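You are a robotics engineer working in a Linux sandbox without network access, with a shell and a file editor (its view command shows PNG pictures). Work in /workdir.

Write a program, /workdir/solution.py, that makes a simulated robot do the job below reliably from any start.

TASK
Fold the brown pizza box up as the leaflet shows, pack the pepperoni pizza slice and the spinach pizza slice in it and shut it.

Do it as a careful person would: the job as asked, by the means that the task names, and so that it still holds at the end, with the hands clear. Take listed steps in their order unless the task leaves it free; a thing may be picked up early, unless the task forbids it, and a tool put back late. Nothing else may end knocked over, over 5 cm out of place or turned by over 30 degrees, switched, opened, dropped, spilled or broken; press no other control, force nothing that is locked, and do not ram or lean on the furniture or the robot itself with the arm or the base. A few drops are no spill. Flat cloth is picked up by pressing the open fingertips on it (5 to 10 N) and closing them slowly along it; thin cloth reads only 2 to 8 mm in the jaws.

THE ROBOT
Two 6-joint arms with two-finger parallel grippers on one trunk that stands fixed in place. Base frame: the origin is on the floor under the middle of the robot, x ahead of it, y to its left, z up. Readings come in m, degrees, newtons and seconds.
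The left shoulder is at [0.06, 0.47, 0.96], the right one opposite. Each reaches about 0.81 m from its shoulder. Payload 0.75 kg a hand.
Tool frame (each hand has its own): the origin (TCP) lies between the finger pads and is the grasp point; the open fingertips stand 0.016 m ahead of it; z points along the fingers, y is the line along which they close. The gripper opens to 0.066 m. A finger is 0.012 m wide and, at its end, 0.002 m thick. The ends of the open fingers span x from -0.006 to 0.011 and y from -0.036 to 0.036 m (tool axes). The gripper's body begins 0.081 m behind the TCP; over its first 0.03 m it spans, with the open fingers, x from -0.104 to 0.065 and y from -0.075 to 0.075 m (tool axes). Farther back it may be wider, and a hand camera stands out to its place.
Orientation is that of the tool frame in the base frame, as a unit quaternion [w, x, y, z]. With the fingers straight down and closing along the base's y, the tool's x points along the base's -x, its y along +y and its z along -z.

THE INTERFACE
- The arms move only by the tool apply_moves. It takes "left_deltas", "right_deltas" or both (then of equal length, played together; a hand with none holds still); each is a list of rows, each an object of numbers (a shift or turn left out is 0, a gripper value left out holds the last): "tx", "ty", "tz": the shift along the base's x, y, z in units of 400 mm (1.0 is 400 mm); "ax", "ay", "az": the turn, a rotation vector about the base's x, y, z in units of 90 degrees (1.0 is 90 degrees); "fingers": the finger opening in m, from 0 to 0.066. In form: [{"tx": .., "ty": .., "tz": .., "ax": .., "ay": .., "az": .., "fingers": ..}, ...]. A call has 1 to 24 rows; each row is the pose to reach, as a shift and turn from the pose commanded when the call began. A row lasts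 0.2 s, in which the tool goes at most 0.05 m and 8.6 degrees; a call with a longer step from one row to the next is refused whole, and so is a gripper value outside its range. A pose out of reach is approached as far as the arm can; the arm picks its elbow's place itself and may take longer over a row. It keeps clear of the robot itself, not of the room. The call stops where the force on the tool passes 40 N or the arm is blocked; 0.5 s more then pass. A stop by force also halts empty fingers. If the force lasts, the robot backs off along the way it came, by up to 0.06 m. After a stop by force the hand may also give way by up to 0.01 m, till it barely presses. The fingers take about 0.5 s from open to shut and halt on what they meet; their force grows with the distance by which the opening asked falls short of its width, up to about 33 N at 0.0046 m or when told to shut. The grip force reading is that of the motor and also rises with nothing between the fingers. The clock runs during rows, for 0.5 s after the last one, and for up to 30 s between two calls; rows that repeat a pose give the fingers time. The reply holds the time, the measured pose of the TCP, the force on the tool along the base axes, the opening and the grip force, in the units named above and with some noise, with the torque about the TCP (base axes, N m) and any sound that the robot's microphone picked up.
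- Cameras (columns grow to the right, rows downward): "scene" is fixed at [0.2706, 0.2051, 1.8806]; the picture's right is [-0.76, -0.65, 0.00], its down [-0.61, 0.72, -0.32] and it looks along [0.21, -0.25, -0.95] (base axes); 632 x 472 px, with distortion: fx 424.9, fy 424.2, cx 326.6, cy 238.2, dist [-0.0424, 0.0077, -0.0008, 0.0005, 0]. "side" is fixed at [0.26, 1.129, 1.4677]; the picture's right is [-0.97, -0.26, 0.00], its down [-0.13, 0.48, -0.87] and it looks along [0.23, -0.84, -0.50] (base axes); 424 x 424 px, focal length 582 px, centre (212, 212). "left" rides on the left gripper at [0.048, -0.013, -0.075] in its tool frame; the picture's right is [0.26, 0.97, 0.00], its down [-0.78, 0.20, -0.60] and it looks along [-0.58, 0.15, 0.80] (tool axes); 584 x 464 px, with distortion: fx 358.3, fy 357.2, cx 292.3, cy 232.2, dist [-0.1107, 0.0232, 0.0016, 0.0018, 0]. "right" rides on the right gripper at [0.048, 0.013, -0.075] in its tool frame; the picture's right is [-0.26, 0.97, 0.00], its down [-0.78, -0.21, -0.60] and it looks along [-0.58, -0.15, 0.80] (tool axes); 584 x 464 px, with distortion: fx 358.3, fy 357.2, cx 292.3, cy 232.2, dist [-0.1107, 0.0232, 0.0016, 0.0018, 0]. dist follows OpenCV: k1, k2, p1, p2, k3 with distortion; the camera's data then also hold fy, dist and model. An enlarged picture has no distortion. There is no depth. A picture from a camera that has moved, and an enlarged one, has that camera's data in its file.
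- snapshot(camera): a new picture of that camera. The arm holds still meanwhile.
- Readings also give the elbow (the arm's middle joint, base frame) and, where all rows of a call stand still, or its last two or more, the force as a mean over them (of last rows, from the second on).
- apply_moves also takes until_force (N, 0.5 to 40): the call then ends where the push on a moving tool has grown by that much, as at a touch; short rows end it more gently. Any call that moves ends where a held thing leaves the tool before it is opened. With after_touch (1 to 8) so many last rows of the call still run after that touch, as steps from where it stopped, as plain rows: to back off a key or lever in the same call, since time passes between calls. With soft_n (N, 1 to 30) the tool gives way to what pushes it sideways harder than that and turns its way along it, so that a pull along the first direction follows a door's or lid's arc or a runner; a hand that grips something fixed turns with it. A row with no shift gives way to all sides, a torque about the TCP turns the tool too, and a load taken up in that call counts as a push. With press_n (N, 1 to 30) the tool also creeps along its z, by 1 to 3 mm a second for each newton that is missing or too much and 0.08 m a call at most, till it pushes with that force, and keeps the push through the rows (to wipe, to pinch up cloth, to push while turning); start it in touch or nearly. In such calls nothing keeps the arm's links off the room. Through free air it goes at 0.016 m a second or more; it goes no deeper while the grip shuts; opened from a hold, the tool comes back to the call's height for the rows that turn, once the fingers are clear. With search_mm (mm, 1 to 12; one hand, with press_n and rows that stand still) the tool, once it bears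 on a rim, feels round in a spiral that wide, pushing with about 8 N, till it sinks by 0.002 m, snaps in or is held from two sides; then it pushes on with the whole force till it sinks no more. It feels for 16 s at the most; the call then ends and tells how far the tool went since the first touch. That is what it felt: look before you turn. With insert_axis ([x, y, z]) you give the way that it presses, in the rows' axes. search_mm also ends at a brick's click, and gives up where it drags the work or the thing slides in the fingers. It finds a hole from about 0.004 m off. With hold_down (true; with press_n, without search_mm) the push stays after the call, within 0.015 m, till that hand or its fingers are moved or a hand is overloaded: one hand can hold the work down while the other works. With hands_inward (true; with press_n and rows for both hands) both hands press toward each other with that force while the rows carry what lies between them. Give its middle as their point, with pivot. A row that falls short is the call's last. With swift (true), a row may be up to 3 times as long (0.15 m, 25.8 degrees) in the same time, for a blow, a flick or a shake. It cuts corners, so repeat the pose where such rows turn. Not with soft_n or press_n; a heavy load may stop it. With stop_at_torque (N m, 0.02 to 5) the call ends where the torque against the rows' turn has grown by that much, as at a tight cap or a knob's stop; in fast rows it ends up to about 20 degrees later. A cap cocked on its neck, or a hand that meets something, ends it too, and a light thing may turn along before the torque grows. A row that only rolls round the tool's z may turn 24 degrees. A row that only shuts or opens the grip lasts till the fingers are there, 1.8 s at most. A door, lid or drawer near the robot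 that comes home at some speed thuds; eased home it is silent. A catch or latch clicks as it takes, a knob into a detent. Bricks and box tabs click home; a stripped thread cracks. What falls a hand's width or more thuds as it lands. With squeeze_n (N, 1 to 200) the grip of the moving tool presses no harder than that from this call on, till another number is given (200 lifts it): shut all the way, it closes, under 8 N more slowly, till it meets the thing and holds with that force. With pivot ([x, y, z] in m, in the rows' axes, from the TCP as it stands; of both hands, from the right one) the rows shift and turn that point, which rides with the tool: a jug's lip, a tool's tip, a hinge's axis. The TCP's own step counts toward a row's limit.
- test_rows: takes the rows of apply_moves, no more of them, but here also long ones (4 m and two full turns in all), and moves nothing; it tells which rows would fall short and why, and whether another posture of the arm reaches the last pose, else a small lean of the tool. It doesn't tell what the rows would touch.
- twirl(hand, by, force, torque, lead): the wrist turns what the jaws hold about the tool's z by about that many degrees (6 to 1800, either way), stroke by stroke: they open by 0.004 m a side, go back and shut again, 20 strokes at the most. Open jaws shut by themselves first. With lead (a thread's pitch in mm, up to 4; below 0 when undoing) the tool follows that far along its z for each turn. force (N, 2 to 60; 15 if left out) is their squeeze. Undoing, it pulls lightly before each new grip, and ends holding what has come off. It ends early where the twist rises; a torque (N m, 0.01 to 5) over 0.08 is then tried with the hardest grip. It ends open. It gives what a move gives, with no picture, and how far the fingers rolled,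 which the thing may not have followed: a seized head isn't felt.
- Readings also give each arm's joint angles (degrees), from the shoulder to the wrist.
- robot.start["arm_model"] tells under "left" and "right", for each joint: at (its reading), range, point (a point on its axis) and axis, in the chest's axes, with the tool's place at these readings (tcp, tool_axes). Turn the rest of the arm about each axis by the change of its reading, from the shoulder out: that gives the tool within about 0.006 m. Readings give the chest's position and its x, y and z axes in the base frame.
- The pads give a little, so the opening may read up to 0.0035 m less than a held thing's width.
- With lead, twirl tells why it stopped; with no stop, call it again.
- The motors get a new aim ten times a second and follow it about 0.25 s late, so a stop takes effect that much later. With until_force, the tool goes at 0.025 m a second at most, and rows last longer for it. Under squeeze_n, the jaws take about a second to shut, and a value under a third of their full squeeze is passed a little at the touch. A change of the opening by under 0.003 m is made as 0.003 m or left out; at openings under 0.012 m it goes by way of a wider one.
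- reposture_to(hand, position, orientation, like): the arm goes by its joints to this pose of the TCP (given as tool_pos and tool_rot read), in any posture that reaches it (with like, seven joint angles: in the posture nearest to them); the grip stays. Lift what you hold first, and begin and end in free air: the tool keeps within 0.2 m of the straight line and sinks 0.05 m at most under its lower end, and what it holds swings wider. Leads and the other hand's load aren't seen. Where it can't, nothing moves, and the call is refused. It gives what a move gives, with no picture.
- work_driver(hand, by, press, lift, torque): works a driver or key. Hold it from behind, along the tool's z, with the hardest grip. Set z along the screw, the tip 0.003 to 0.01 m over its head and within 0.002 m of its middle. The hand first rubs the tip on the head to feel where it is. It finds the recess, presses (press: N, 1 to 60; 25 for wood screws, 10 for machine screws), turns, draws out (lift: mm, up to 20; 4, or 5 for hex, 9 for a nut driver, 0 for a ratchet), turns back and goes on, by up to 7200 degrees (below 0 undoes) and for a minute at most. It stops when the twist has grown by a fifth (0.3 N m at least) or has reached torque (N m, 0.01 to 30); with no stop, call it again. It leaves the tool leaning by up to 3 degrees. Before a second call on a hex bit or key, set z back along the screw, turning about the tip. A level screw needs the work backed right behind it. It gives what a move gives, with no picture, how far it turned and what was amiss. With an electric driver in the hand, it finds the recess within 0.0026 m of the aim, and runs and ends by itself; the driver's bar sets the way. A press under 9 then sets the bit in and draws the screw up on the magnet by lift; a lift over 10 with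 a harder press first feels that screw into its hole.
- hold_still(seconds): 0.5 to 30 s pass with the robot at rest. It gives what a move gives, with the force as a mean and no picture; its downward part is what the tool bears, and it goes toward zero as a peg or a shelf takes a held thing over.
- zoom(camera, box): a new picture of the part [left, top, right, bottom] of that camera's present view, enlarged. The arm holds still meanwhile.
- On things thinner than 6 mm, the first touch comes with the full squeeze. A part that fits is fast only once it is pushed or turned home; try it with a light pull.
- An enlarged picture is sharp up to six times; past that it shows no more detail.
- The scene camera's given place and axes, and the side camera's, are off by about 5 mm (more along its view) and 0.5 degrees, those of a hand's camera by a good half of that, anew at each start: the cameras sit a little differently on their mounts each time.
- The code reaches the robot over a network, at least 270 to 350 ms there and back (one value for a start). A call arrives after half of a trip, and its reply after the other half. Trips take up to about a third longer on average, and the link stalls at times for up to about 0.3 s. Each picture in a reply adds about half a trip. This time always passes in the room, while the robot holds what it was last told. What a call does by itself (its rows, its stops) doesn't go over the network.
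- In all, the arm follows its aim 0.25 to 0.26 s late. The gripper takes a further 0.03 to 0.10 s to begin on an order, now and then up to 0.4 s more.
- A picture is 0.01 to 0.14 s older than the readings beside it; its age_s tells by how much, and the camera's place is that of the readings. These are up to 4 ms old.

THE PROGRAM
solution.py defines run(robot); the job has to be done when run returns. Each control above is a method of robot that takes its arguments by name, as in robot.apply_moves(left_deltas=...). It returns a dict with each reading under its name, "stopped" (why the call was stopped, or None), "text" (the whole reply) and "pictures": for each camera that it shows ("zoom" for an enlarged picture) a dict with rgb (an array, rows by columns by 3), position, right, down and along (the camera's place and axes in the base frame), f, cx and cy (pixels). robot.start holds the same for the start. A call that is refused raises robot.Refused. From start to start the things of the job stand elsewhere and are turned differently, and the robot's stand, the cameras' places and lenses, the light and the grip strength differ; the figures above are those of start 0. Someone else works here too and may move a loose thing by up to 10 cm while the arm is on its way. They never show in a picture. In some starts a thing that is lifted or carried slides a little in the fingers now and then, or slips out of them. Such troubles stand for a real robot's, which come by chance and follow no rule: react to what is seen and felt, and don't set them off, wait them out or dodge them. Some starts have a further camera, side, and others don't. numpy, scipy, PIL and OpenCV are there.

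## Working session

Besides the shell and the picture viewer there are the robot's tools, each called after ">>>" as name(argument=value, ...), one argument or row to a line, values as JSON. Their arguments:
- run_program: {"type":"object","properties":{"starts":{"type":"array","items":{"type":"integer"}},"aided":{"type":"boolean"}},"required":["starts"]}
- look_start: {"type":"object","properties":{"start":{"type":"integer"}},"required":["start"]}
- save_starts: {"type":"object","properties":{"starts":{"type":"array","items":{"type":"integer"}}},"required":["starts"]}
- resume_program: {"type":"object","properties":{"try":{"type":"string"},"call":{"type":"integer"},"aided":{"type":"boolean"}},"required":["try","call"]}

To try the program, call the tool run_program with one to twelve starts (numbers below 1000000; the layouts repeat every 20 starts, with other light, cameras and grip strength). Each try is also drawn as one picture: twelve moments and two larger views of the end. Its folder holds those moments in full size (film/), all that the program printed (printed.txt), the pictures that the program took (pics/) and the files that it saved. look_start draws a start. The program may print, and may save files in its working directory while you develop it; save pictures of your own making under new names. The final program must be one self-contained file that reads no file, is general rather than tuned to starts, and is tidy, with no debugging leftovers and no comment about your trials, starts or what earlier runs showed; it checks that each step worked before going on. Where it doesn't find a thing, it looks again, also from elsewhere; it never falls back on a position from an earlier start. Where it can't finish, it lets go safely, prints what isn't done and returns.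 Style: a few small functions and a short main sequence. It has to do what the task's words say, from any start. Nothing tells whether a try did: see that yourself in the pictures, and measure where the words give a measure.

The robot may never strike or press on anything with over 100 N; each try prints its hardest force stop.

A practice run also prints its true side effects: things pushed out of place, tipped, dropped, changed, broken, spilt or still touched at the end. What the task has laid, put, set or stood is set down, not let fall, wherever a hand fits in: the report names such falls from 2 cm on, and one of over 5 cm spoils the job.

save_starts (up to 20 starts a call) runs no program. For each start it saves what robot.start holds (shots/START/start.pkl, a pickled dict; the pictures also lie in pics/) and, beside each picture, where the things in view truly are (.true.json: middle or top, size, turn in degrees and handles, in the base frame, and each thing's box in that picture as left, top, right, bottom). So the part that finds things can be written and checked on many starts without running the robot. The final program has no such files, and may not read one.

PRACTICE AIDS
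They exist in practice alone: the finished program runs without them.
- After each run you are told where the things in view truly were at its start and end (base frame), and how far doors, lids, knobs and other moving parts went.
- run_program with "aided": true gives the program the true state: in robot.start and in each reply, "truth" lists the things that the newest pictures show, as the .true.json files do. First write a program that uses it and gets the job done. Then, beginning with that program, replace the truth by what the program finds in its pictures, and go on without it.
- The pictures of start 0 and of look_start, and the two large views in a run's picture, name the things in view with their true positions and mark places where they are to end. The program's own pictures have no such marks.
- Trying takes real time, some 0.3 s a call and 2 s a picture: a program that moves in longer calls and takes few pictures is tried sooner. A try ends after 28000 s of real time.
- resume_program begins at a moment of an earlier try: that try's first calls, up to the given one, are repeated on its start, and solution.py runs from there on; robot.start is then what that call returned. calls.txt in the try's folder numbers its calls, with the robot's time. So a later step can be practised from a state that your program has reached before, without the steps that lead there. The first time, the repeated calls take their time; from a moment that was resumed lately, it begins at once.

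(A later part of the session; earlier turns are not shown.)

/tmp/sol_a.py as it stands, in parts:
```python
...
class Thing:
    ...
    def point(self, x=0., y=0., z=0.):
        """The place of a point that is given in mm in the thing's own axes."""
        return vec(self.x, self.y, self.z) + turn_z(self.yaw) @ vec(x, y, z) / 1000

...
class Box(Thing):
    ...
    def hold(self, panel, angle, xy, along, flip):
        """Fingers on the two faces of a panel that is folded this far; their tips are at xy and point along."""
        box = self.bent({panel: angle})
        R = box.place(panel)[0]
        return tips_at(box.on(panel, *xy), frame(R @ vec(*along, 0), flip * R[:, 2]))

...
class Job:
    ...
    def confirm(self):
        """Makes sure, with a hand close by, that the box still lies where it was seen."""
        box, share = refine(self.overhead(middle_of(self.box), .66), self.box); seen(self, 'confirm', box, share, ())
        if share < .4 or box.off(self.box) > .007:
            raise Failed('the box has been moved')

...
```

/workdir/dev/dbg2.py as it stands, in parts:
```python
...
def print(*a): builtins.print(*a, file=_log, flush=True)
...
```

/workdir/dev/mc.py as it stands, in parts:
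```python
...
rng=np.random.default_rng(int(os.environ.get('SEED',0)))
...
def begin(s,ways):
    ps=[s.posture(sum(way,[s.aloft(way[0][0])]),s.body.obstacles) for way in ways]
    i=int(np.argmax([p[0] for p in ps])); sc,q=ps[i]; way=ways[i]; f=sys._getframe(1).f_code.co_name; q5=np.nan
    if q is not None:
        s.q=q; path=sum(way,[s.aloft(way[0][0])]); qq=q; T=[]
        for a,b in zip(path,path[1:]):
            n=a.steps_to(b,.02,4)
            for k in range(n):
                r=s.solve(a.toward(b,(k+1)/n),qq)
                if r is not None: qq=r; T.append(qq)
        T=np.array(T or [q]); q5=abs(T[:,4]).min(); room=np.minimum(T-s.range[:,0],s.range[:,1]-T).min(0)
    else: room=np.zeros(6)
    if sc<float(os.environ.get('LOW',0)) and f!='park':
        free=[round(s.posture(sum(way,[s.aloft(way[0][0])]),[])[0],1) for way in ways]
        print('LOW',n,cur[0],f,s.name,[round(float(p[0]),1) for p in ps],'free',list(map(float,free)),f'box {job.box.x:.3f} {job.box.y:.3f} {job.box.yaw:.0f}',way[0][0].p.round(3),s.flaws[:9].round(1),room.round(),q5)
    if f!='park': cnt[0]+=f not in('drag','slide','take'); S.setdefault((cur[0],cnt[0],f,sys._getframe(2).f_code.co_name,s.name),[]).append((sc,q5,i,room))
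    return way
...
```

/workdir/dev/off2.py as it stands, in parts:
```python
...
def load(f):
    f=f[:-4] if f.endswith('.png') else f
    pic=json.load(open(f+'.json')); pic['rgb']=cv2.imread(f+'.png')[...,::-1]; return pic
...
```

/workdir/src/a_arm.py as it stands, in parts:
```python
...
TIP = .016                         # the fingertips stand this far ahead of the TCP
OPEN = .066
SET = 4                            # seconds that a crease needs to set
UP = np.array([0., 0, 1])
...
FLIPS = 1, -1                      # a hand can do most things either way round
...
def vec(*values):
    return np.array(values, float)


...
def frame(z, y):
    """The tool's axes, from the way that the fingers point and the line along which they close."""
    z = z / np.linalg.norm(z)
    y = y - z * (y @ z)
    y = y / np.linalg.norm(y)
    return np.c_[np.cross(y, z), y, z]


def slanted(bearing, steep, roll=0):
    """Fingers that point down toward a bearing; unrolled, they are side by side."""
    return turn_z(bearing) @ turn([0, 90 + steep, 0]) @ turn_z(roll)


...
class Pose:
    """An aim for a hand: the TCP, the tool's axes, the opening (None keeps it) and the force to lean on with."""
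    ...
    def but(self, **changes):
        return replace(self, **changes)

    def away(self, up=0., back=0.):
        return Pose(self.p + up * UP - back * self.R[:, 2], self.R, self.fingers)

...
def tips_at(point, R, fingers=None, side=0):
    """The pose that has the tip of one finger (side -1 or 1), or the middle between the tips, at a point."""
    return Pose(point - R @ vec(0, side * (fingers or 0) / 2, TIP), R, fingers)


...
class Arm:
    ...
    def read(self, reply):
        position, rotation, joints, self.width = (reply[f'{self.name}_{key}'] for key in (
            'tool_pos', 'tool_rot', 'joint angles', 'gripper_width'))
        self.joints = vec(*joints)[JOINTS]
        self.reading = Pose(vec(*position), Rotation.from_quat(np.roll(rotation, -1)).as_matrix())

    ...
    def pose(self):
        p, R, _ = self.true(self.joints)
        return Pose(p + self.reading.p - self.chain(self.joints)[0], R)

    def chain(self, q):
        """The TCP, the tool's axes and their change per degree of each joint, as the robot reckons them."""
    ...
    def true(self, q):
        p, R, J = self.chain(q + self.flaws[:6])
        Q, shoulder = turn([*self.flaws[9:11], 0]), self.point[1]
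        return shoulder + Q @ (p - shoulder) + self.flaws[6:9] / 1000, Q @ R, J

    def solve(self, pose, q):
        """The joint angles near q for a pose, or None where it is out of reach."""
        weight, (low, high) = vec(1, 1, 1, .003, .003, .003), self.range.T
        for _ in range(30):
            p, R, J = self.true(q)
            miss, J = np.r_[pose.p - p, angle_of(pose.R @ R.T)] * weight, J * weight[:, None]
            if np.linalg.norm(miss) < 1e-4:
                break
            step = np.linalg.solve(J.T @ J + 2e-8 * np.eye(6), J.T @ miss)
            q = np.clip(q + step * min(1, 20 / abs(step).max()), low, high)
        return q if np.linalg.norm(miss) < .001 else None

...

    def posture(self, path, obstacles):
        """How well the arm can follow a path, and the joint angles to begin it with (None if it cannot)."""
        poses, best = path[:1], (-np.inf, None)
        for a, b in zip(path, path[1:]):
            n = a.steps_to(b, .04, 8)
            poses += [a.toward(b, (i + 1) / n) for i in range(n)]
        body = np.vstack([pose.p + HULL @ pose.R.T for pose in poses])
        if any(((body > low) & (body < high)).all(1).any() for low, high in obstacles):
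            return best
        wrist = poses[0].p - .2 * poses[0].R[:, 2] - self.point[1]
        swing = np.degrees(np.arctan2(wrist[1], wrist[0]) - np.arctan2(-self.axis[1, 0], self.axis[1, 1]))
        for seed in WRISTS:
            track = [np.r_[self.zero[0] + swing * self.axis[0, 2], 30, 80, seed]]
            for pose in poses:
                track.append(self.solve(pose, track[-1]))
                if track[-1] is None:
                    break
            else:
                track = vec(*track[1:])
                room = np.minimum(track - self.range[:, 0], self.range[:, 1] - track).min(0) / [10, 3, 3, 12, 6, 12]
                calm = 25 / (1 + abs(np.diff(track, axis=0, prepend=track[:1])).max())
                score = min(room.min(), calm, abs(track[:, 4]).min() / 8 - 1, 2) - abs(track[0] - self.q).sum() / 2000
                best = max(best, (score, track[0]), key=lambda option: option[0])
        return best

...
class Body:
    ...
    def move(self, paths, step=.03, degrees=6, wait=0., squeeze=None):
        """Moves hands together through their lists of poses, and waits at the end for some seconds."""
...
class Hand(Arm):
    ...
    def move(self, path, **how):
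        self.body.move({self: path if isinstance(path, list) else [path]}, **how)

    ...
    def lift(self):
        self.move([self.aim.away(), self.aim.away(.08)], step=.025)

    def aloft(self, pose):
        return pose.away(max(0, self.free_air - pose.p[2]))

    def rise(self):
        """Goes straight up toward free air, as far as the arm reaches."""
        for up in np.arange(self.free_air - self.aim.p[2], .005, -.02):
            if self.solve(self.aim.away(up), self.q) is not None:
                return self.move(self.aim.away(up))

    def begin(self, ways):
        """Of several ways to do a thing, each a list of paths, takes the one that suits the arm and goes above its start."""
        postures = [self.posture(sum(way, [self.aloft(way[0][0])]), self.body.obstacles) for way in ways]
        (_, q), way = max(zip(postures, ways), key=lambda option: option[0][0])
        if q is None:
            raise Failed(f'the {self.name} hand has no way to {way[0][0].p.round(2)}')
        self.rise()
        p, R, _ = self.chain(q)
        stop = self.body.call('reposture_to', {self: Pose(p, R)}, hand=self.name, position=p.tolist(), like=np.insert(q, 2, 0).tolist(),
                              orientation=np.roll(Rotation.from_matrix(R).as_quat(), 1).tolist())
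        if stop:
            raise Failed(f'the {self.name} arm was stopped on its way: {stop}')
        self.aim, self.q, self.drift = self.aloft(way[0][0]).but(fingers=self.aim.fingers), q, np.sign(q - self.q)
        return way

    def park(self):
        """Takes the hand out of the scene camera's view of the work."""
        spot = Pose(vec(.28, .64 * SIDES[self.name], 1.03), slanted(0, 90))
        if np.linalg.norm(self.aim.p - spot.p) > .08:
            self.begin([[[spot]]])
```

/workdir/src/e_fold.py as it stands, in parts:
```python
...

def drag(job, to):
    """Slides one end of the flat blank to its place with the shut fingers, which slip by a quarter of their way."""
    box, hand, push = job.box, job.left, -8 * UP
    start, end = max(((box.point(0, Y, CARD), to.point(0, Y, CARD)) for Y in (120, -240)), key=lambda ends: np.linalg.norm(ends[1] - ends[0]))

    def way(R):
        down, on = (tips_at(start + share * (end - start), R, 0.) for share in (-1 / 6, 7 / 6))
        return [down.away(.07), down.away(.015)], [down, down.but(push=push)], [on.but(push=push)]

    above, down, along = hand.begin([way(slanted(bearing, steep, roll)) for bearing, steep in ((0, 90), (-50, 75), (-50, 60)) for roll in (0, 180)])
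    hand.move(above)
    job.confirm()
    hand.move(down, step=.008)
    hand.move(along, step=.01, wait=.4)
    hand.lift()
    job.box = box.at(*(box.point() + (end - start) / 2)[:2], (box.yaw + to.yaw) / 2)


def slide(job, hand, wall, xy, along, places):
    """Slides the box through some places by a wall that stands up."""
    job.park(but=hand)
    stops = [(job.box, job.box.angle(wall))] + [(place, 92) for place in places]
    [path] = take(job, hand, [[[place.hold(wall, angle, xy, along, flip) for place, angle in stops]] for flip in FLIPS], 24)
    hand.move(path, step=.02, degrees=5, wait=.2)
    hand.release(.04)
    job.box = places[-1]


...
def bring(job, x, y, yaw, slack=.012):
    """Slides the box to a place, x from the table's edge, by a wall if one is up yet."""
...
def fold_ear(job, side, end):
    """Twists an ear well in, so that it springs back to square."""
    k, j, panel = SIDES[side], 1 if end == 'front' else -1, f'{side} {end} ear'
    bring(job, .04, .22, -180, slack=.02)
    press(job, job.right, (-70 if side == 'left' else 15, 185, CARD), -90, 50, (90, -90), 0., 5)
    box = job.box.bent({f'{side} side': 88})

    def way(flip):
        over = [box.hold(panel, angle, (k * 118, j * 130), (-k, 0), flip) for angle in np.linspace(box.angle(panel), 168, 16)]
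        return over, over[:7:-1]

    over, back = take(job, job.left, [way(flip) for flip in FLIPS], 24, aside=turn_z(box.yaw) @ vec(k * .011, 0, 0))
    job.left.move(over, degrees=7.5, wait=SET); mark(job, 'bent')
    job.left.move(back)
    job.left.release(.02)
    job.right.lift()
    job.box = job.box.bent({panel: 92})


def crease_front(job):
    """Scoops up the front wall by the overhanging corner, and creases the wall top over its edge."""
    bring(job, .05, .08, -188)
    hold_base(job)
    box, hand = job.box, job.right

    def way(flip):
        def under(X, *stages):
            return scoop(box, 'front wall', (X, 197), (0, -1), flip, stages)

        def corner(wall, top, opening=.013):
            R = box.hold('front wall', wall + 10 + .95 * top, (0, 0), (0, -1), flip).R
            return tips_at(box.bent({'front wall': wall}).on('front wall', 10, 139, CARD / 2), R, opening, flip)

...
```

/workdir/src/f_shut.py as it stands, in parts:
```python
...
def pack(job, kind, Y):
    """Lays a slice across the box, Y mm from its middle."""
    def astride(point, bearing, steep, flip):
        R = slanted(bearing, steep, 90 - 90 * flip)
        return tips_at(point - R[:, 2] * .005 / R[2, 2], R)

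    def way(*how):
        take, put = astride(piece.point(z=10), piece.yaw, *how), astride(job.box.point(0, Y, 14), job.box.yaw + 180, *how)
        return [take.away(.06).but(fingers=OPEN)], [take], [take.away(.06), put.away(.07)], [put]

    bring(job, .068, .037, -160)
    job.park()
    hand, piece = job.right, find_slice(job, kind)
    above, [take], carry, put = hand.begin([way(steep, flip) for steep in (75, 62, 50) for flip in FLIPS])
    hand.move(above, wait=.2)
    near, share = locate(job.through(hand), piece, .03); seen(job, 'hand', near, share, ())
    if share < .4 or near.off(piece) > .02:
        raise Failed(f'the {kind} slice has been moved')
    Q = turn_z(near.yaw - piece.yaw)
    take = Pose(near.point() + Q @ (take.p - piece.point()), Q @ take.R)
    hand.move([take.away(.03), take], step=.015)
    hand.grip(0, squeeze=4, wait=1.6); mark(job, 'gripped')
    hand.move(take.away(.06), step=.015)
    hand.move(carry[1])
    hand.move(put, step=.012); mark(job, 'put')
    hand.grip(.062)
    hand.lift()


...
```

```bash
cd /workdir && sed -i "s/print('LOW',n,/print('LOW',/" dev/mc.py; (LOW=.3 python3 dev/mc.py 14 0 1 4 6 > /tmp/a.txt &  LOW=.3 python3 dev/mc.py 14 11 12 13 > /tmp/b.txt; wait); cat /tmp/a.txt /tmp/b.txt
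```

```text
LOW 6 crease_front right [0.1, -inf] free [0.1, -inf] box 0.389 0.085 -191 [ 0.299 -0.097  0.831] [ 0.7  0.   1.   0.4 -1.1 -0.8 -5.5 -6.4  1.3] [117.   0.  28.  77.  23. 105.] 15.135776309559043
LOW 0 drag left [-inf, -inf, -inf, -inf, -inf, -inf] free [-inf, -inf, -inf, -inf, -inf, -inf] box 0.546 0.155 1 [ 0.57  -0.098  0.829] [ 0.8  0.4  0.4  0.2 -2.4 -0.3 -3.8 -7.1  0.5] [0. 0. 0. 0. 0. 0.] nan
LOW 6 crease_front right [0.2, -inf] free [0.2, -inf] box 0.406 0.087 -187 [ 0.329 -0.102  0.831] [ 1.   0.6 -1.2  2.7  0.6  0.8  1.9  1.9  0.6] [119.   1.  30.  90.  26. 112.] 18.762423367725475
LOW 6 crease_front right [-inf, -inf] free [-inf, -inf] box 0.403 0.088 -190 [ 0.315 -0.096  0.831] [ 1.2 -0.6 -0.3 -1.   1.  -1.3 -3.1 -8.   1.5] [0. 0. 0. 0. 0. 0.] nan
LOW 0 drag left [-inf, -inf, -inf, -inf, -inf, -inf] free [-inf, -inf, -inf, -inf, -inf, -inf] box 0.538 0.191 5 [ 0.579 -0.055  0.829] [-0.7 -1.6 -0.6  2.9 -0.6  1.7 -2.4  8.8  0.4] [0. 0. 0. 0. 0. 0.] nan
LOW 4 take left [-inf, -inf] free [-inf, -inf] box 0.391 0.210 -179 [0.499 0.081 0.844] [-0.7 -1.6 -0.6  2.9 -0.6  1.7 -2.4  8.8  0.4] [0. 0. 0. 0. 0. 0.] nan
LOW 6 crease_front right [-inf, -inf] free [-inf, -inf] box 0.411 0.083 -186 [ 0.335 -0.106  0.831] [ 0.6  0.4 -0.3  0.4 -1.4  4.7 -3.5 -2.3 -2.1] [0. 0. 0. 0. 0. 0.] nan
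LOW 4 take left [-inf, -inf] free [-inf, -inf] box 0.394 0.228 -180 [0.501 0.099 0.844] [ 1.  -0.  -0.2  0.5  1.4  2.  -6.9 10.   1.9] [0. 0. 0. 0. 0. 0.] nan
LOW 0 drag left [-inf, -inf, -inf, -inf, -inf, -inf] free [-inf, -inf, -inf, -inf, -inf, -inf] box 0.501 0.160 2 [ 0.52  -0.093  0.829] [-2.1 -0.4  0.1 -1.   1.3  2.  -0.7 -7.4  2.8] [0. 0. 0. 0. 0. 0.] nan
LOW 4 take left [-inf, -inf] free [-inf, -inf] box 0.392 0.222 -180 [0.498 0.092 0.844] [ -0.1   0.8   0.1   3.1  -0.7  -0.5 -19.5   2.3   1.1] [0. 0. 0. 0. 0. 0.] nan
LOW 6 crease_front right [-inf, -inf] free [-inf, -inf] box 0.405 0.086 -189 [ 0.32  -0.099  0.831] [ 0.  -0.4  0.1  0.5 -1.1  2.3 -9.4 -1.1  1.3] [0. 0. 0. 0. 0. 0.] nan
LOW 4 take left [-inf, -inf] free [-inf, -inf] box 0.401 0.208 -181 [0.504 0.076 0.844] [-0.7  0.3 -0.8 -1.2  0.1 -2.5  3.3 -0.1 -2.1] [0. 0. 0. 0. 0. 0.] nan
LOW 6 crease_front right [-inf, -inf] free [-inf, -inf] box 0.408 0.080 -188 [ 0.327 -0.107  0.831] [-1.2 -0.6  0.7 -0.4 -0.6 -0.1 -3.  -3.5 -1.3] [0. 0. 0. 0. 0. 0.] nan
0 0 drag drag left score min -inf med 1.9 none 3 q5 min 18 med 38 {4: 4, 2: 6, 0: 18} [0 0 0 0 0 0]
0 1 fold_side <module> left score min 0.3 med 0.8 none 0 q5 min 13 med 21 {0: 9, 1: 5} [109   1  41  63  12 101]
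1 0 take slide left score min 1.9 med 1.9 none 0 q5 min 31 med 35 {1: 14} [124  21  55 161  64  26]
1 1 fold_side <module> left score min 0.4 med 0.6 none 0 q5 min 13 med 19 {0: 11, 1: 3} [110   2  37  53  10  95]
4 1 press fold_ear right score min 1.8 med 1.9 none 0 q5 min 23 med 29 {0: 14} [122  17  72 105  80 146]
4 1 take fold_ear left score min -inf med 1.8 none 4 q5 min 58 med 62 {0: 14} [0 0 0 0 0 0]
6 0 take slide left score min 1.7 med 1.9 none 0 q5 min 23 med 27 {1: 9, 0: 5} [119  33  44 158  74  25]
6 1 press hold_base left score min 1.9 med 1.9 none 0 q5 min 34 med 40 {0: 14} [136  29  77 147  68  64]
6 2 crease_front <module> right score min -inf med 0.4 none 4 q5 min 15 med 17 {0: 14} [0 0 0 0 0 0]
4 0 take slide left score min 1.8 med 1.8 none 0 q5 min 29 med 29 {0: 1} [125  47  53 162  80 124]
LOW 11 take right [-inf, -inf] free [-inf, -inf] box 0.404 0.090 -178 [ 0.408 -0.007  0.847] [ 0.6  0.5  0.   2.   0.6  1.2 -0.8 -7.4  2.1] [0. 0. 0. 0. 0. 0.] nan
LOW 11 pack right [-inf, -inf, -0.5, -inf, -0.3, -inf] free [-inf, -inf, -0.6, -inf, -0.1, -inf] box 0.420 0.044 -162 [ 0.437 -0.325  0.829] [ 0.6  0.5  0.   2.   0.6  1.2 -0.8 -7.4  2.1] [109.   8.  42.  34.  55.  45.] 7.577420378431213
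LOW 13 shut right [-inf, -inf] free [-inf, -inf] box 0.423 0.044 -164 [ 0.281 -0.028  0.898] [ 0.6  0.5  0.   2.   0.6  1.2 -0.8 -7.4  2.1] [0. 0. 0. 0. 0. 0.] nan
LOW 12 pack right [-inf, -inf, -inf, -inf, -inf, -inf] free [-inf, -inf, -inf, -inf, -inf, -inf] box 0.431 0.041 -161 [ 0.712 -0.221  0.832] [ 0.1  0.8 -0.5  0.8  0.8 -0.7  2.9 -7.2  4.2] [0. 0. 0. 0. 0. 0.] nan
11 0 take slide right score min -inf med 1.8 none 1 q5 min 71 med 74 {0: 10, 1: 4} [0 0 0 0 0 0]
11 1 pack <module> right score min -0.3 med 1.4 none 0 q5 min 8 med 23 {0: 1, 2: 5, 4: 5, 3: 2, 5: 1} [107   2  25  34  48  26]
12 1 pack <module> right score min -inf med 1.9 none 1 q5 min 15 med 32 {2: 10, 4: 2, 0: 2} [0 0 0 0 0 0]
13 1 press hold_ridge right score min 1.7 med 1.9 none 0 q5 min 55 med 61 {0: 14} [136  14  43 137  43  70]
13 2 shut <module> left score min 1.6 med 1.8 none 0 q5 min 42 med 51 {0: 14} [143   7  28  60  52 103]
13 3 shut <module> right score min -inf med 1.5 none 1 q5 min 25 med 30 {1: 13, 0: 1} [0 0 0 0 0 0]
13 4 shut <module> left score min 0.7 med 1.1 none 0 q5 min 15 med 21 {0: 13, 1: 1} [132  43  41  28  71  27]
```

```bash
cd /workdir && python3 - <<'E'
s=open('src/a_arm.py').read()
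s=s.replace("""WRISTS = [(0, bend, roll) for bend in (50, -50) for roll in (100, -100)] + \\
         [(twist, bend, 0) for bend in (50, -50) for twist in (90, -90)]
""","")
a=s.index("        wrist = poses[0].p - .2"); b=s.index("            for pose in poses:\n                track.append")
s=s[:a]+"""        for seed in self.seeds(poses[0]):
            track = [seed]
"""+s[b:]
s=s.replace('''    def posture(self, path, obstacles):''','''    def seeds(self, pose):
        """Joint angles that come near a pose, with the wrist bent either way."""
        q, wrist = np.r_[0, 30, 80, 0, 0, 0.], pose.p - .2 * pose.R[:, 2]
        for _ in range(12):
            p, R, J = self.true(q)
            lever = J[:3, :3] - np.radians(np.cross(J[3:, :3].T, .2 * R[:, 2])).T
            q[:3] = np.clip(q[:3] + np.clip(np.linalg.solve(lever, wrist - p + .2 * R[:, 2]), -20, 20), *self.range[:3].T)
        _, R, J = self.true(q)
        axes = frame(J[3:, 3], J[3:, 4])
        twist, bend, roll = Rotation.from_matrix(axes.T @ pose.R @ R.T @ axes).as_euler('ZYZ', degrees=True)
        way = J[3:, 3] @ J[3:, 5] > 0
        return [np.r_[q[:3], (twist + half + 180) % 360 - 180, sign * bend, ((roll if way else -roll) + half + 180) % 360 - 180]
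                for half, sign in ((0, 1), (180, -1))]

    def posture(self, path, obstacles):''')
open('src/a_arm.py','w').write(s)
s=open('dev/mc.py').read()
s=s.replace("    if f!='park':","""    if os.environ.get('TRACK')==f and q is not None: np.set_printoptions(linewidth=220,suppress=True); print(i,T[::2,1].round().astype(int),T[::2,4].round().astype(int),sep='\\n')
    if f!='park':""")
open('dev/mc.py','w').write(s)
E
cat > /tmp/t.py <<'E'
import sys; sys.argv=['x','0']; exec(open('/workdir/dev/mc.py').read())
class R: Refused=KeyError; start=pickle.load(open(f'/workdir/shots/0/start.pkl','rb'))
job=Job(R)
for h in job.body.hands:
    _,_,J=h.chain(np.r_[0,30,80,0,0,0.]); print(J[3:,3]@J[3:,5]); bad=0
    for _ in range(300):
        q=rng.uniform([-60,-20,30,-170,-100,-170],[60,68,140,170,120,170]); p,Rr,_=h.true(q)
        e=min(abs(s-q).max() for s in h.seeds(Pose(p,Rr))); bad+=e>3
        if e>3 and bad<4: print(q.round(),[s.round() for s in h.seeds(Pose(p,Rr))])
    print('bad',bad)
E
python3 /tmp/t.py
```

```text
0.999999988605486
[  10.   -3.  137. -133.   -1.  -36.] [array([ 10.,  -3., 137.,  42.,   1., 149.]), array([  10.,   -3.,  137., -138.,   -1.,  -31.])]
[  10.   52.   45. -142.    1.  -64.] [array([  10.,   52.,   45., -139.,    1.,  -68.]), array([ 10.,  52.,  45.,  41.,  -1., 112.])]
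bad 2
0.9999999985142289
[  9.  62.  35. 162.   0. 119.] [array([  9.,  62.,  35., 169.,   0., 111.]), array([  9.,  62.,  35., -11.,  -0., -69.])]
bad 1
```

```bash
cd /workdir && python3 - <<'E'
s=open('src/a_arm.py').read()
s=s.replace("""        way = J[3:, 3] @ J[3:, 5] > 0
        return [np.r_[q[:3], (twist + half + 180) % 360 - 180, sign * bend, ((roll if way else -roll) + half + 180) % 360 - 180]
                for half, sign in ((0, 1), (180, -1))]
""","""        return [np.r_[q[:3], twist, bend, roll], np.r_[q[:3], twist % 360 - 180, -bend, roll % 360 - 180]]
""")
open('src/a_arm.py','w').write(s)
E
TRACK=crease_front python3 dev/mc.py 2 6 | head -6;  TRACK=fold_side python3 dev/mc.py 1 0 1 | head -6; (LOW=.3 python3 dev/mc.py 14 0 1 4 6 > /tmp/a.txt &  time LOW=.3 python3 dev/mc.py 14 11 12 13 > /tmp/b.txt; wait); grep LOW /tmp/a.txt /tmp/b.txt -h | cut -c1-230
```

```text
0
[17 21 26 30 32 33 34 32 30 32 35 38 42 46 53 54 47 41 38 35 34 35 35 35 35 37 39 42 46 52 58 66 58 54]
[ 45  39  35  30  22  17  18  18  18  26  34  44  54  65  79  79  65  52  41  31  24  23  23  22  26  34  42  53  64  75  87 100  89  83]
0
[19 23 28 32 34 34 36 34 31 33 36 40 43 48 56 56 49 43 39 36 35 36 36 36 37 38 40 44 48 54 60 70 60 56]
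[ 45  39  34  29  22  15  16  16  17  25  34  44  55  66  80  80  66  53  41  30  22  21  21  20  25  33  42  53  65  76  88 103  90  84]
0
[ 5 11 16 21 24 26 29 32 34 33 30 29 26 25 24 25 26 28 30 33 37 40 36 33 29 27 25 24 24 21 22 23 26 30 34 39 44 49 54 60 66 63 57 52 46 42 37 32 28 25 22]
[ 43  36  30  25  23  25  30  36  40  40  39  36  29  24  23  26  31  38  45  53  60  68  60  51  43  36  29  24  23  25  29  36  44  52  62  71  79  87  95 103 111 107  99  91  83  75  67  57  48  39  32]
0
[ 2  8 14 19 22 25 28 31 33 32 29 27 25 23 22 23 24 26 28 32 35 39 35 31 28 25 24 23 23 19 20 21 24 28 33 38 43 48 53 59 65 62 56 50 45 40 35 30 26 23 20]
[ 41  34  28  22  20  23  29  36  40  40  39  35  27  22  20  23  29  36  44  52  60  68  59  50  42  34  26  21  20  22  26  34  42  51  61  71  79  87  95 103 110 106  99  91  83  75  66  56  47  38  30]
LOW 6 crease_front right [0.1, -inf] free [0.1, -inf] box 0.389 0.085 -191 [ 0.299 -0.097  0.831] [ 0.7  0.   1.   0.4 -1.1 -0.8 -5.5 -6.4  1.3] [117.   0.  28.  77.  23. 105.] 15.135776309559049
LOW 0 drag left [-inf, -inf, -inf, -inf, -inf, -inf] free [-inf, -inf, -inf, -inf, -inf, -inf] box 0.546 0.155 1 [ 0.57  -0.098  0.829] [ 0.8  0.4  0.4  0.2 -2.4 -0.3 -3.8 -7.1  0.5] [0. 0. 0. 0. 0. 0.] nan
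LOW 6 crease_front right [0.2, -inf] free [0.2, -inf] box 0.406 0.087 -187 [ 0.329 -0.102  0.831] [ 1.   0.6 -1.2  2.7  0.6  0.8  1.9  1.9  0.6] [119.   1.  30.  90.  26. 112.] 18.76242336772549
LOW 6 crease_front right [-inf, -inf] free [-inf, -inf] box 0.403 0.088 -190 [ 0.315 -0.096  0.831] [ 1.2 -0.6 -0.3 -1.   1.  -1.3 -3.1 -8.   1.5] [0. 0. 0. 0. 0. 0.] nan
LOW 0 drag left [-inf, -inf, -inf, -inf, -inf, -inf] free [-inf, -inf, -inf, -inf, -inf, -inf] box 0.538 0.191 5 [ 0.579 -0.055  0.829] [-0.7 -1.6 -0.6  2.9 -0.6  1.7 -2.4  8.8  0.4] [0. 0. 0. 0. 0. 0.] nan
LOW 4 take left [-inf, -inf] free [-inf, -inf] box 0.391 0.210 -179 [0.499 0.081 0.844] [-0.7 -1.6 -0.6  2.9 -0.6  1.7 -2.4  8.8  0.4] [0. 0. 0. 0. 0. 0.] nan
LOW 6 crease_front right [-inf, -inf] free [-inf, -inf] box 0.411 0.083 -186 [ 0.335 -0.106  0.831] [ 0.6  0.4 -0.3  0.4 -1.4  4.7 -3.5 -2.3 -2.1] [0. 0. 0. 0. 0. 0.] nan
LOW 4 take left [-inf, -inf] free [-inf, -inf] box 0.394 0.228 -180 [0.501 0.099 0.844] [ 1.  -0.  -0.2  0.5  1.4  2.  -6.9 10.   1.9] [0. 0. 0. 0. 0. 0.] nan
LOW 0 drag left [-inf, -inf, -inf, -inf, -inf, -inf] free [-inf, -inf, -inf, -inf, -inf, -inf] box 0.501 0.160 2 [ 0.52  -0.093  0.829] [-2.1 -0.4  0.1 -1.   1.3  2.  -0.7 -7.4  2.8] [0. 0. 0. 0. 0. 0.] nan
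LOW 4 take left [-inf, -inf] free [-inf, -inf] box 0.392 0.222 -180 [0.498 0.092 0.844] [ -0.1   0.8   0.1   3.1  -0.7  -0.5 -19.5   2.3   1.1] [0. 0. 0. 0. 0. 0.] nan
LOW 6 crease_front right [-inf, -inf] free [-inf, -inf] box 0.405 0.086 -189 [ 0.32  -0.099  0.831] [ 0.  -0.4  0.1  0.5 -1.1  2.3 -9.4 -1.1  1.3] [0. 0. 0. 0. 0. 0.] nan
LOW 4 take left [-inf, -inf] free [-inf, -inf] box 0.401 0.208 -181 [0.504 0.076 0.844] [-0.7  0.3 -0.8 -1.2  0.1 -2.5  3.3 -0.1 -2.1] [0. 0. 0. 0. 0. 0.] nan
LOW 6 crease_front right [-inf, -inf] free [-inf, -inf] box 0.408 0.080 -188 [ 0.327 -0.107  0.831] [-1.2 -0.6  0.7 -0.4 -0.6 -0.1 -3.  -3.5 -1.3] [0. 0. 0. 0. 0. 0.] nan
LOW 11 take right [-inf, -inf] free [-inf, -inf] box 0.404 0.090 -178 [ 0.408 -0.007  0.847] [ 0.6  0.5  0.   2.   0.6  1.2 -0.8 -7.4  2.1] [0. 0. 0. 0. 0. 0.] nan
LOW 11 pack right [-inf, -inf, -0.5, -inf, -0.3, -inf] free [-inf, -inf, -0.6, -inf, -0.1, -inf] box 0.420 0.044 -162 [ 0.437 -0.325  0.829] [ 0.6  0.5  0.   2.   0.6  1.2 -0.8 -7.4  2.1] [109.   8.  42.  34.  55.  45.] 7.57742037
LOW 13 shut right [-inf, -inf] free [-inf, -inf] box 0.423 0.044 -164 [ 0.281 -0.028  0.898] [ 0.6  0.5  0.   2.   0.6  1.2 -0.8 -7.4  2.1] [0. 0. 0. 0. 0. 0.] nan
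LOW 12 pack right [-inf, -inf, -inf, -inf, -inf, -inf] free [-inf, -inf, -inf, -inf, -inf, -inf] box 0.431 0.041 -161 [ 0.712 -0.221  0.832] [ 0.1  0.8 -0.5  0.8  0.8 -0.7  2.9 -7.2  4.2] [0. 0. 0. 0. 0. 0.] nan
LOW 11 take right [-inf, -inf] free [-inf, -inf] box 0.407 0.097 -181 [0.405 0.    0.847] [-0.9  0.6  0.2 -5.5 -0.5  0.3  2.4  0.8 -1.3] [0. 0. 0. 0. 0. 0.] nan
real	0m29.494s
user	0m29.205s
sys	0m0.164s
```

```bash
cd /workdir && python3 - <<'E'
s=open('src/a_arm.py').read()
s=s.replace("return q if np.linalg.norm(miss) < .001 else None","return q if np.linalg.norm(miss) < .003 else None")
a=s.index("    def aloft(self, pose):"); b=s.index("    def begin(self, ways):")
s=s[:a]+'''    def aloft(self, pose):
        """The pose in free air over another, drawn toward the shoulder where the arm would be stretched."""
        high = pose.away(max(0, self.free_air - pose.p[2]))
        x, y, z = high.p - WRIST * high.R[:, 2] - self.point[1]
        return high.but(p=high.p - vec(x, y, 0) * max(0, 1 - np.sqrt(.585 ** 2 - z * z) / np.hypot(x, y)))

'''+s[b:]
s=s.replace("        self.rise()\n","        if self.aim.p[2] < self.free_air - .01:\n            self.move(self.aloft(self.aim))\n")
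s=s.replace("pose.p - .2 * pose.R[:, 2]","pose.p - WRIST * pose.R[:, 2]").replace("J[3:, :3].T, .2 * R[:, 2]","J[3:, :3].T, WRIST * R[:, 2]").replace("wrist - p + .2 * R","wrist - p + WRIST * R")
s=s.replace("OPEN = .066\n","WRIST = .2                         # and the wrist this far behind it\nOPEN = .066\n")
open('src/a_arm.py','w').write(s)
s=open('src/e_fold.py').read()
a=s.index('def drag(job, to):'); b=s.index('def slide(')
s=s[:a]+'''def drag(job, to):
    """Slides one end of the flat blank to its place with shut fingers, which slip by a quarter of their way."""
    box, push = job.box, -8 * UP
    ends = [(hand, box.point(0, Y, CARD), to.point(0, Y, CARD)) for hand, Y in ((job.left, 120), (job.right, -240))]
    hand, start, end = max(ends, key=lambda option: np.linalg.norm(option[2] - option[1]))

    def way(R):
        down, on = (tips_at(start + share * (end - start), R, 0.) for share in (-1 / 6, 7 / 6))
        return [down.away(.07), down.away(.015)], [down, down.but(push=push)], [on.but(push=push)]

    job.park(but=hand)
    above, down, along = hand.begin([way(slanted(bearing, steep, roll)) for roll in (0, 180) for steep in (90, 75, 60)
                                     for bearing in [0 if hand is job.left else 75]])
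    hand.move(above)
    job.confirm()
    hand.move(down, step=.008)
    hand.move(along, step=.01, wait=.4)
    hand.lift()
    job.box = box.at(*(box.point() + (end - start) / 2)[:2], (box.yaw + to.yaw) / 2)


'''+s[b:]
s=s.replace("bring(job, .04, .22, -180, slack=.02)","bring(job, .04, .226, -180)").replace("bring(job, .05, .08, -188","bring(job, .05, .077, -188")
s=s.replace("R = box.hold('front wall', wall + 10 + .95 * top, (0, 0), (0, -1), flip).R","R = box.hold('front wall', wall + 10 + .95 * top, (0, 0), (-top / 650, -1), flip).R")
open('src/e_fold.py','w').write(s)
s=open('src/f_shut.py').read()
s=s.replace("""    def way(*how):
        take, put = astride(piece.point(z=10), piece.yaw, *how), astride(job.box.point(0, Y, 14), job.box.yaw + 180, *how)
""","""    def way(*how):
        take, put = astride(piece.point(z=10), piece.yaw, *how), astride(job.box.point(how[0] - 80, Y, 14), job.box.yaw + 180, *how)
""").replace("[way(steep, flip) for steep in (75, 62, 50) for flip in FLIPS]","[way(80, -1)] + [way(steep, 1) for steep in (80, 70, 62, 55, 48)]")
open('src/f_shut.py','w').write(s)
E
(LOW=.3 python3 dev/mc.py 20 0 1 2 3 4 5 6 7 8 > /tmp/a.txt &  time LOW=.3 python3 dev/mc.py 30 9 10 11 12 13 > /tmp/b.txt; wait); cat /tmp/a.txt /tmp/b.txt | cut -c1-230
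```

```text
LOW 0 drag right [-inf, -inf, -inf, -inf, -inf, -inf] free [-inf, -inf, -inf, -inf, -inf, -inf] box 0.548 0.209 5 [ 0.594 -0.034  0.829] [-0.4 -0.5  0.2  1.7 -0.8 -0.4 -2.9  2.7  0.2] [0. 0. 0. 0. 0. 0.] nan
0 0 drag drag right score min -inf med 1.9 none 1 q5 min 26 med 28 {1: 2, 0: 1, 2: 5} [0 0 0 0 0 0]
0 1 fold_side <module> left score min 0.5 med 0.8 none 0 q5 min 16 med 24 {0: 17, 1: 3} [105   2  41  62  10  97]
1 0 take slide left score min 1.7 med 1.9 none 0 q5 min 32 med 36 {1: 20} [122  21  55 160  63  22]
1 1 fold_side <module> left score min 0.4 med 0.6 none 0 q5 min 12 med 21 {0: 15, 1: 5} [106   2  40  58  10  95]
2 0 take slide left score min 2.0 med 2.0 none 0 q5 min 31 med 33 {0: 20} [124  43  51 159  72 122]
2 1 press fold_ear right score min 1.4 med 1.9 none 0 q5 min 33 med 40 {0: 20} [130   5  46 124  72 147]
2 1 take fold_ear left score min 2.0 med 2.0 none 0 q5 min 38 med 42 {0: 20} [112  34  62 168  61  38]
3 1 press fold_ear right score min 2.0 med 2.0 none 0 q5 min 34 med 41 {0: 20} [130   6  49 121  70 147]
3 1 take fold_ear left score min 1.8 med 1.9 none 0 q5 min 23 med 28 {1: 20} [133  51  31 168  74  47]
4 1 press fold_ear right score min 1.6 med 2.0 none 0 q5 min 21 med 30 {0: 18, 1: 2} [121  17  72  38  68 146]
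4 1 take fold_ear left score min 1.7 med 1.9 none 0 q5 min 58 med 62 {0: 20} [130   5  26 169  32  37]
5 1 press fold_ear right score min 1.7 med 2.0 none 0 q5 min 22 med 30 {0: 18, 1: 2} [121  15  69  36  72 142]
5 1 take fold_ear left score min 1.8 med 1.8 none 0 q5 min 46 med 49 {1: 20} [148  30  69 170  53  68]
6 0 take slide left score min 1.9 med 1.9 none 0 q5 min 24 med 27 {0: 20} [118  33  44 156  71 127]
6 1 press hold_base left score min 1.9 med 1.9 none 0 q5 min 36 med 40 {0: 20} [136  30  76 146  68  59]
6 2 crease_front <module> right score min 0.4 med 0.6 none 0 q5 min 12 med 18 {0: 20} [113   6  38  74  32 100]
7 1 press hold_base left score min 2.0 med 2.0 none 0 q5 min 38 med 40 {0: 20} [136  30  76 146  67  60]
7 2 roll_front <module> right score min 1.6 med 2.0 none 0 q5 min 21 med 27 {1: 20} [118  10  43 131  49 107]
8 1 press lock_front right score min 1.9 med 1.9 none 0 q5 min 68 med 74 {0: 20} [119  12  32 172  34 136]
0 0 drag drag left score min 1.1 med 2.0 none 0 q5 min 35 med 39 {0: 32} [147   9  37 171  41 149]
4 0 take slide left score min 1.8 med 2.0 none 0 q5 min 22 med 27 {1: 5} [127  48  44 159  79  28]
5 0 take slide left score min 1.4 med 1.5 none 0 q5 min 26 med 27 {1: 2, 0: 1} [123  49  42 158  79  19]
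LOW 11 pack right [-inf, -inf, -inf, -inf, -0.9, -0.0] free [-inf, -inf, -inf, -inf, -0.7, 0.2] box 0.420 0.044 -162 [ 0.437 -0.325  0.829] [ 0.6  0.5  0.   2.   0.6  1.2 -0.8 -7.4  2.1] [111.   2.  39.  35.  53.  58.] 9.291991668
LOW 13 shut right [-inf, -inf] free [-inf, -inf] box 0.423 0.044 -164 [ 0.281 -0.028  0.898] [ 0.6  0.5  0.   2.   0.6  1.2 -0.8 -7.4  2.1] [0. 0. 0. 0. 0. 0.] nan
LOW 12 pack right [-inf, -inf, -inf, -inf, -inf, -inf] free [-inf, -inf, -inf, -inf, -inf, -inf] box 0.431 0.041 -161 [ 0.712 -0.222  0.833] [ 0.1  0.8 -0.5  0.8  0.8 -0.7  2.9 -7.2  4.2] [0. 0. 0. 0. 0. 0.] nan
LOW 11 pack right [-inf, -inf, -inf, 0.2, -0.1, -0.8] free [-inf, -inf, -inf, 0.4, 0.0, -0.8] box 0.423 0.038 -163 [ 0.485 -0.265  0.831] [ 0.2 -0.9  0.3 -0.   0.5  1.9 -3.7  3.6  1.4] [113.   1.  33. 138.  63. 122.] 11.4254096854
LOW 11 pack right [-inf, -inf, -inf, -0.1, -0.4, -0.8] free [-inf, -inf, -inf, 0.0, -0.3, -0.7] box 0.417 0.034 -163 [ 0.514 -0.288  0.831] [ 0.6 -1.5 -0.   3.4  1.3 -0.9 -1.2 -6.5  0.4] [113.   0.  32. 149.  62. 119.] 11.29840089
LOW 11 pack right [-inf, -inf, -inf, -inf, -0.1, 0.1] free [-inf, -inf, -inf, -inf, 0.0, 0.3] box 0.421 0.045 -160 [ 0.493 -0.261  0.829] [ 0.2  0.  -0.1  2.7 -1.7 -0.3 -5.5  0.4  0.2] [111.   3.  44.  24.  76.  18.] 9.85746093916
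LOW 12 pack right [-inf, -inf, -inf, -inf, -inf, -inf] free [-inf, -inf, -inf, -inf, -inf, -inf] box 0.423 0.031 -159 [ 0.721 -0.279  0.833] [ 1.1 -0.6 -0.9 -0.5 -0.7 -2.6 -3.8 -2.4 -0.8] [0. 0. 0. 0. 0. 0.] nan
LOW 11 pack right [-inf, -inf, -inf, 0.2, 0.2, -0.1] free [-inf, -inf, -inf, 0.3, 0.3, 0.0] box 0.418 0.037 -163 [ 0.589 -0.329  0.83 ] [ 0.5 -0.3 -1.  -2.   0.6  0.8 -2.5 -4.3 -3.2] [112.   3.  40. 137.  70. 112.] 10.782880443258
LOW 11 pack right [-inf, -inf, -inf, 0.2, -1.0, -0.9] free [-inf, -inf, -inf, 0.3, -0.9, -0.8] box 0.413 0.045 -162 [ 0.539 -0.304  0.831] [ 1.  -0.5 -0.4 -3.1  2.1  1.8  1.6  0.4 -1. ] [112.   1.  33. 154.  64. 121.] 10.666742345
9 0 take slide right score min 1.1 med 1.9 none 0 q5 min 64 med 69 {1: 24, 0: 6} [118   6  37 168  39  45]
9 1 press hold_ridge right score min 1.8 med 1.8 none 0 q5 min 34 med 40 {0: 30} [127  24  68 138  71  50]
9 2 raise_back <module> left score min 1.0 med 1.2 none 0 q5 min 33 med 37 {0: 30} [115  43  27  89  54  89]
10 0 take crease left score min 1.2 med 1.9 none 0 q5 min 28 med 42 {1: 82, 3: 8} [116  26  28 108   8  43]
11 0 take slide right score min 1.9 med 1.9 none 0 q5 min 69 med 74 {0: 30} [119   9  34 168  33 116]
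11 1 pack <module> right score min -0.1 med 1.2 none 0 q5 min 9 med 21 {2: 2, 3: 8, 5: 18, 4: 2} [108   0  32  24  53  14]
12 1 pack <module> right score min -inf med 1.9 none 2 q5 min 24 med 28 {3: 10, 4: 7, 0: 2, 2: 5, 5: 6} [0 0 0 0 0 0]
13 1 press hold_ridge right score min 1.8 med 1.9 none 0 q5 min 53 med 61 {0: 30} [136  12  40  28  35  70]
13 2 shut <module> left score min 0.4 med 1.9 none 0 q5 min 42 med 51 {0: 30} [143   1  28  60  52 103]
13 3 shut <module> right score min -inf med 1.5 none 1 q5 min 23 med 30 {1: 29, 0: 1} [0 0 0 0 0 0]
13 4 shut <module> left score min 0.7 med 1.1 none 0 q5 min 15 med 21 {0: 28, 1: 2} [132  41  41  28  61  27]
real	1m55.288s
user	3m30.306s
sys	0m0.470s
```

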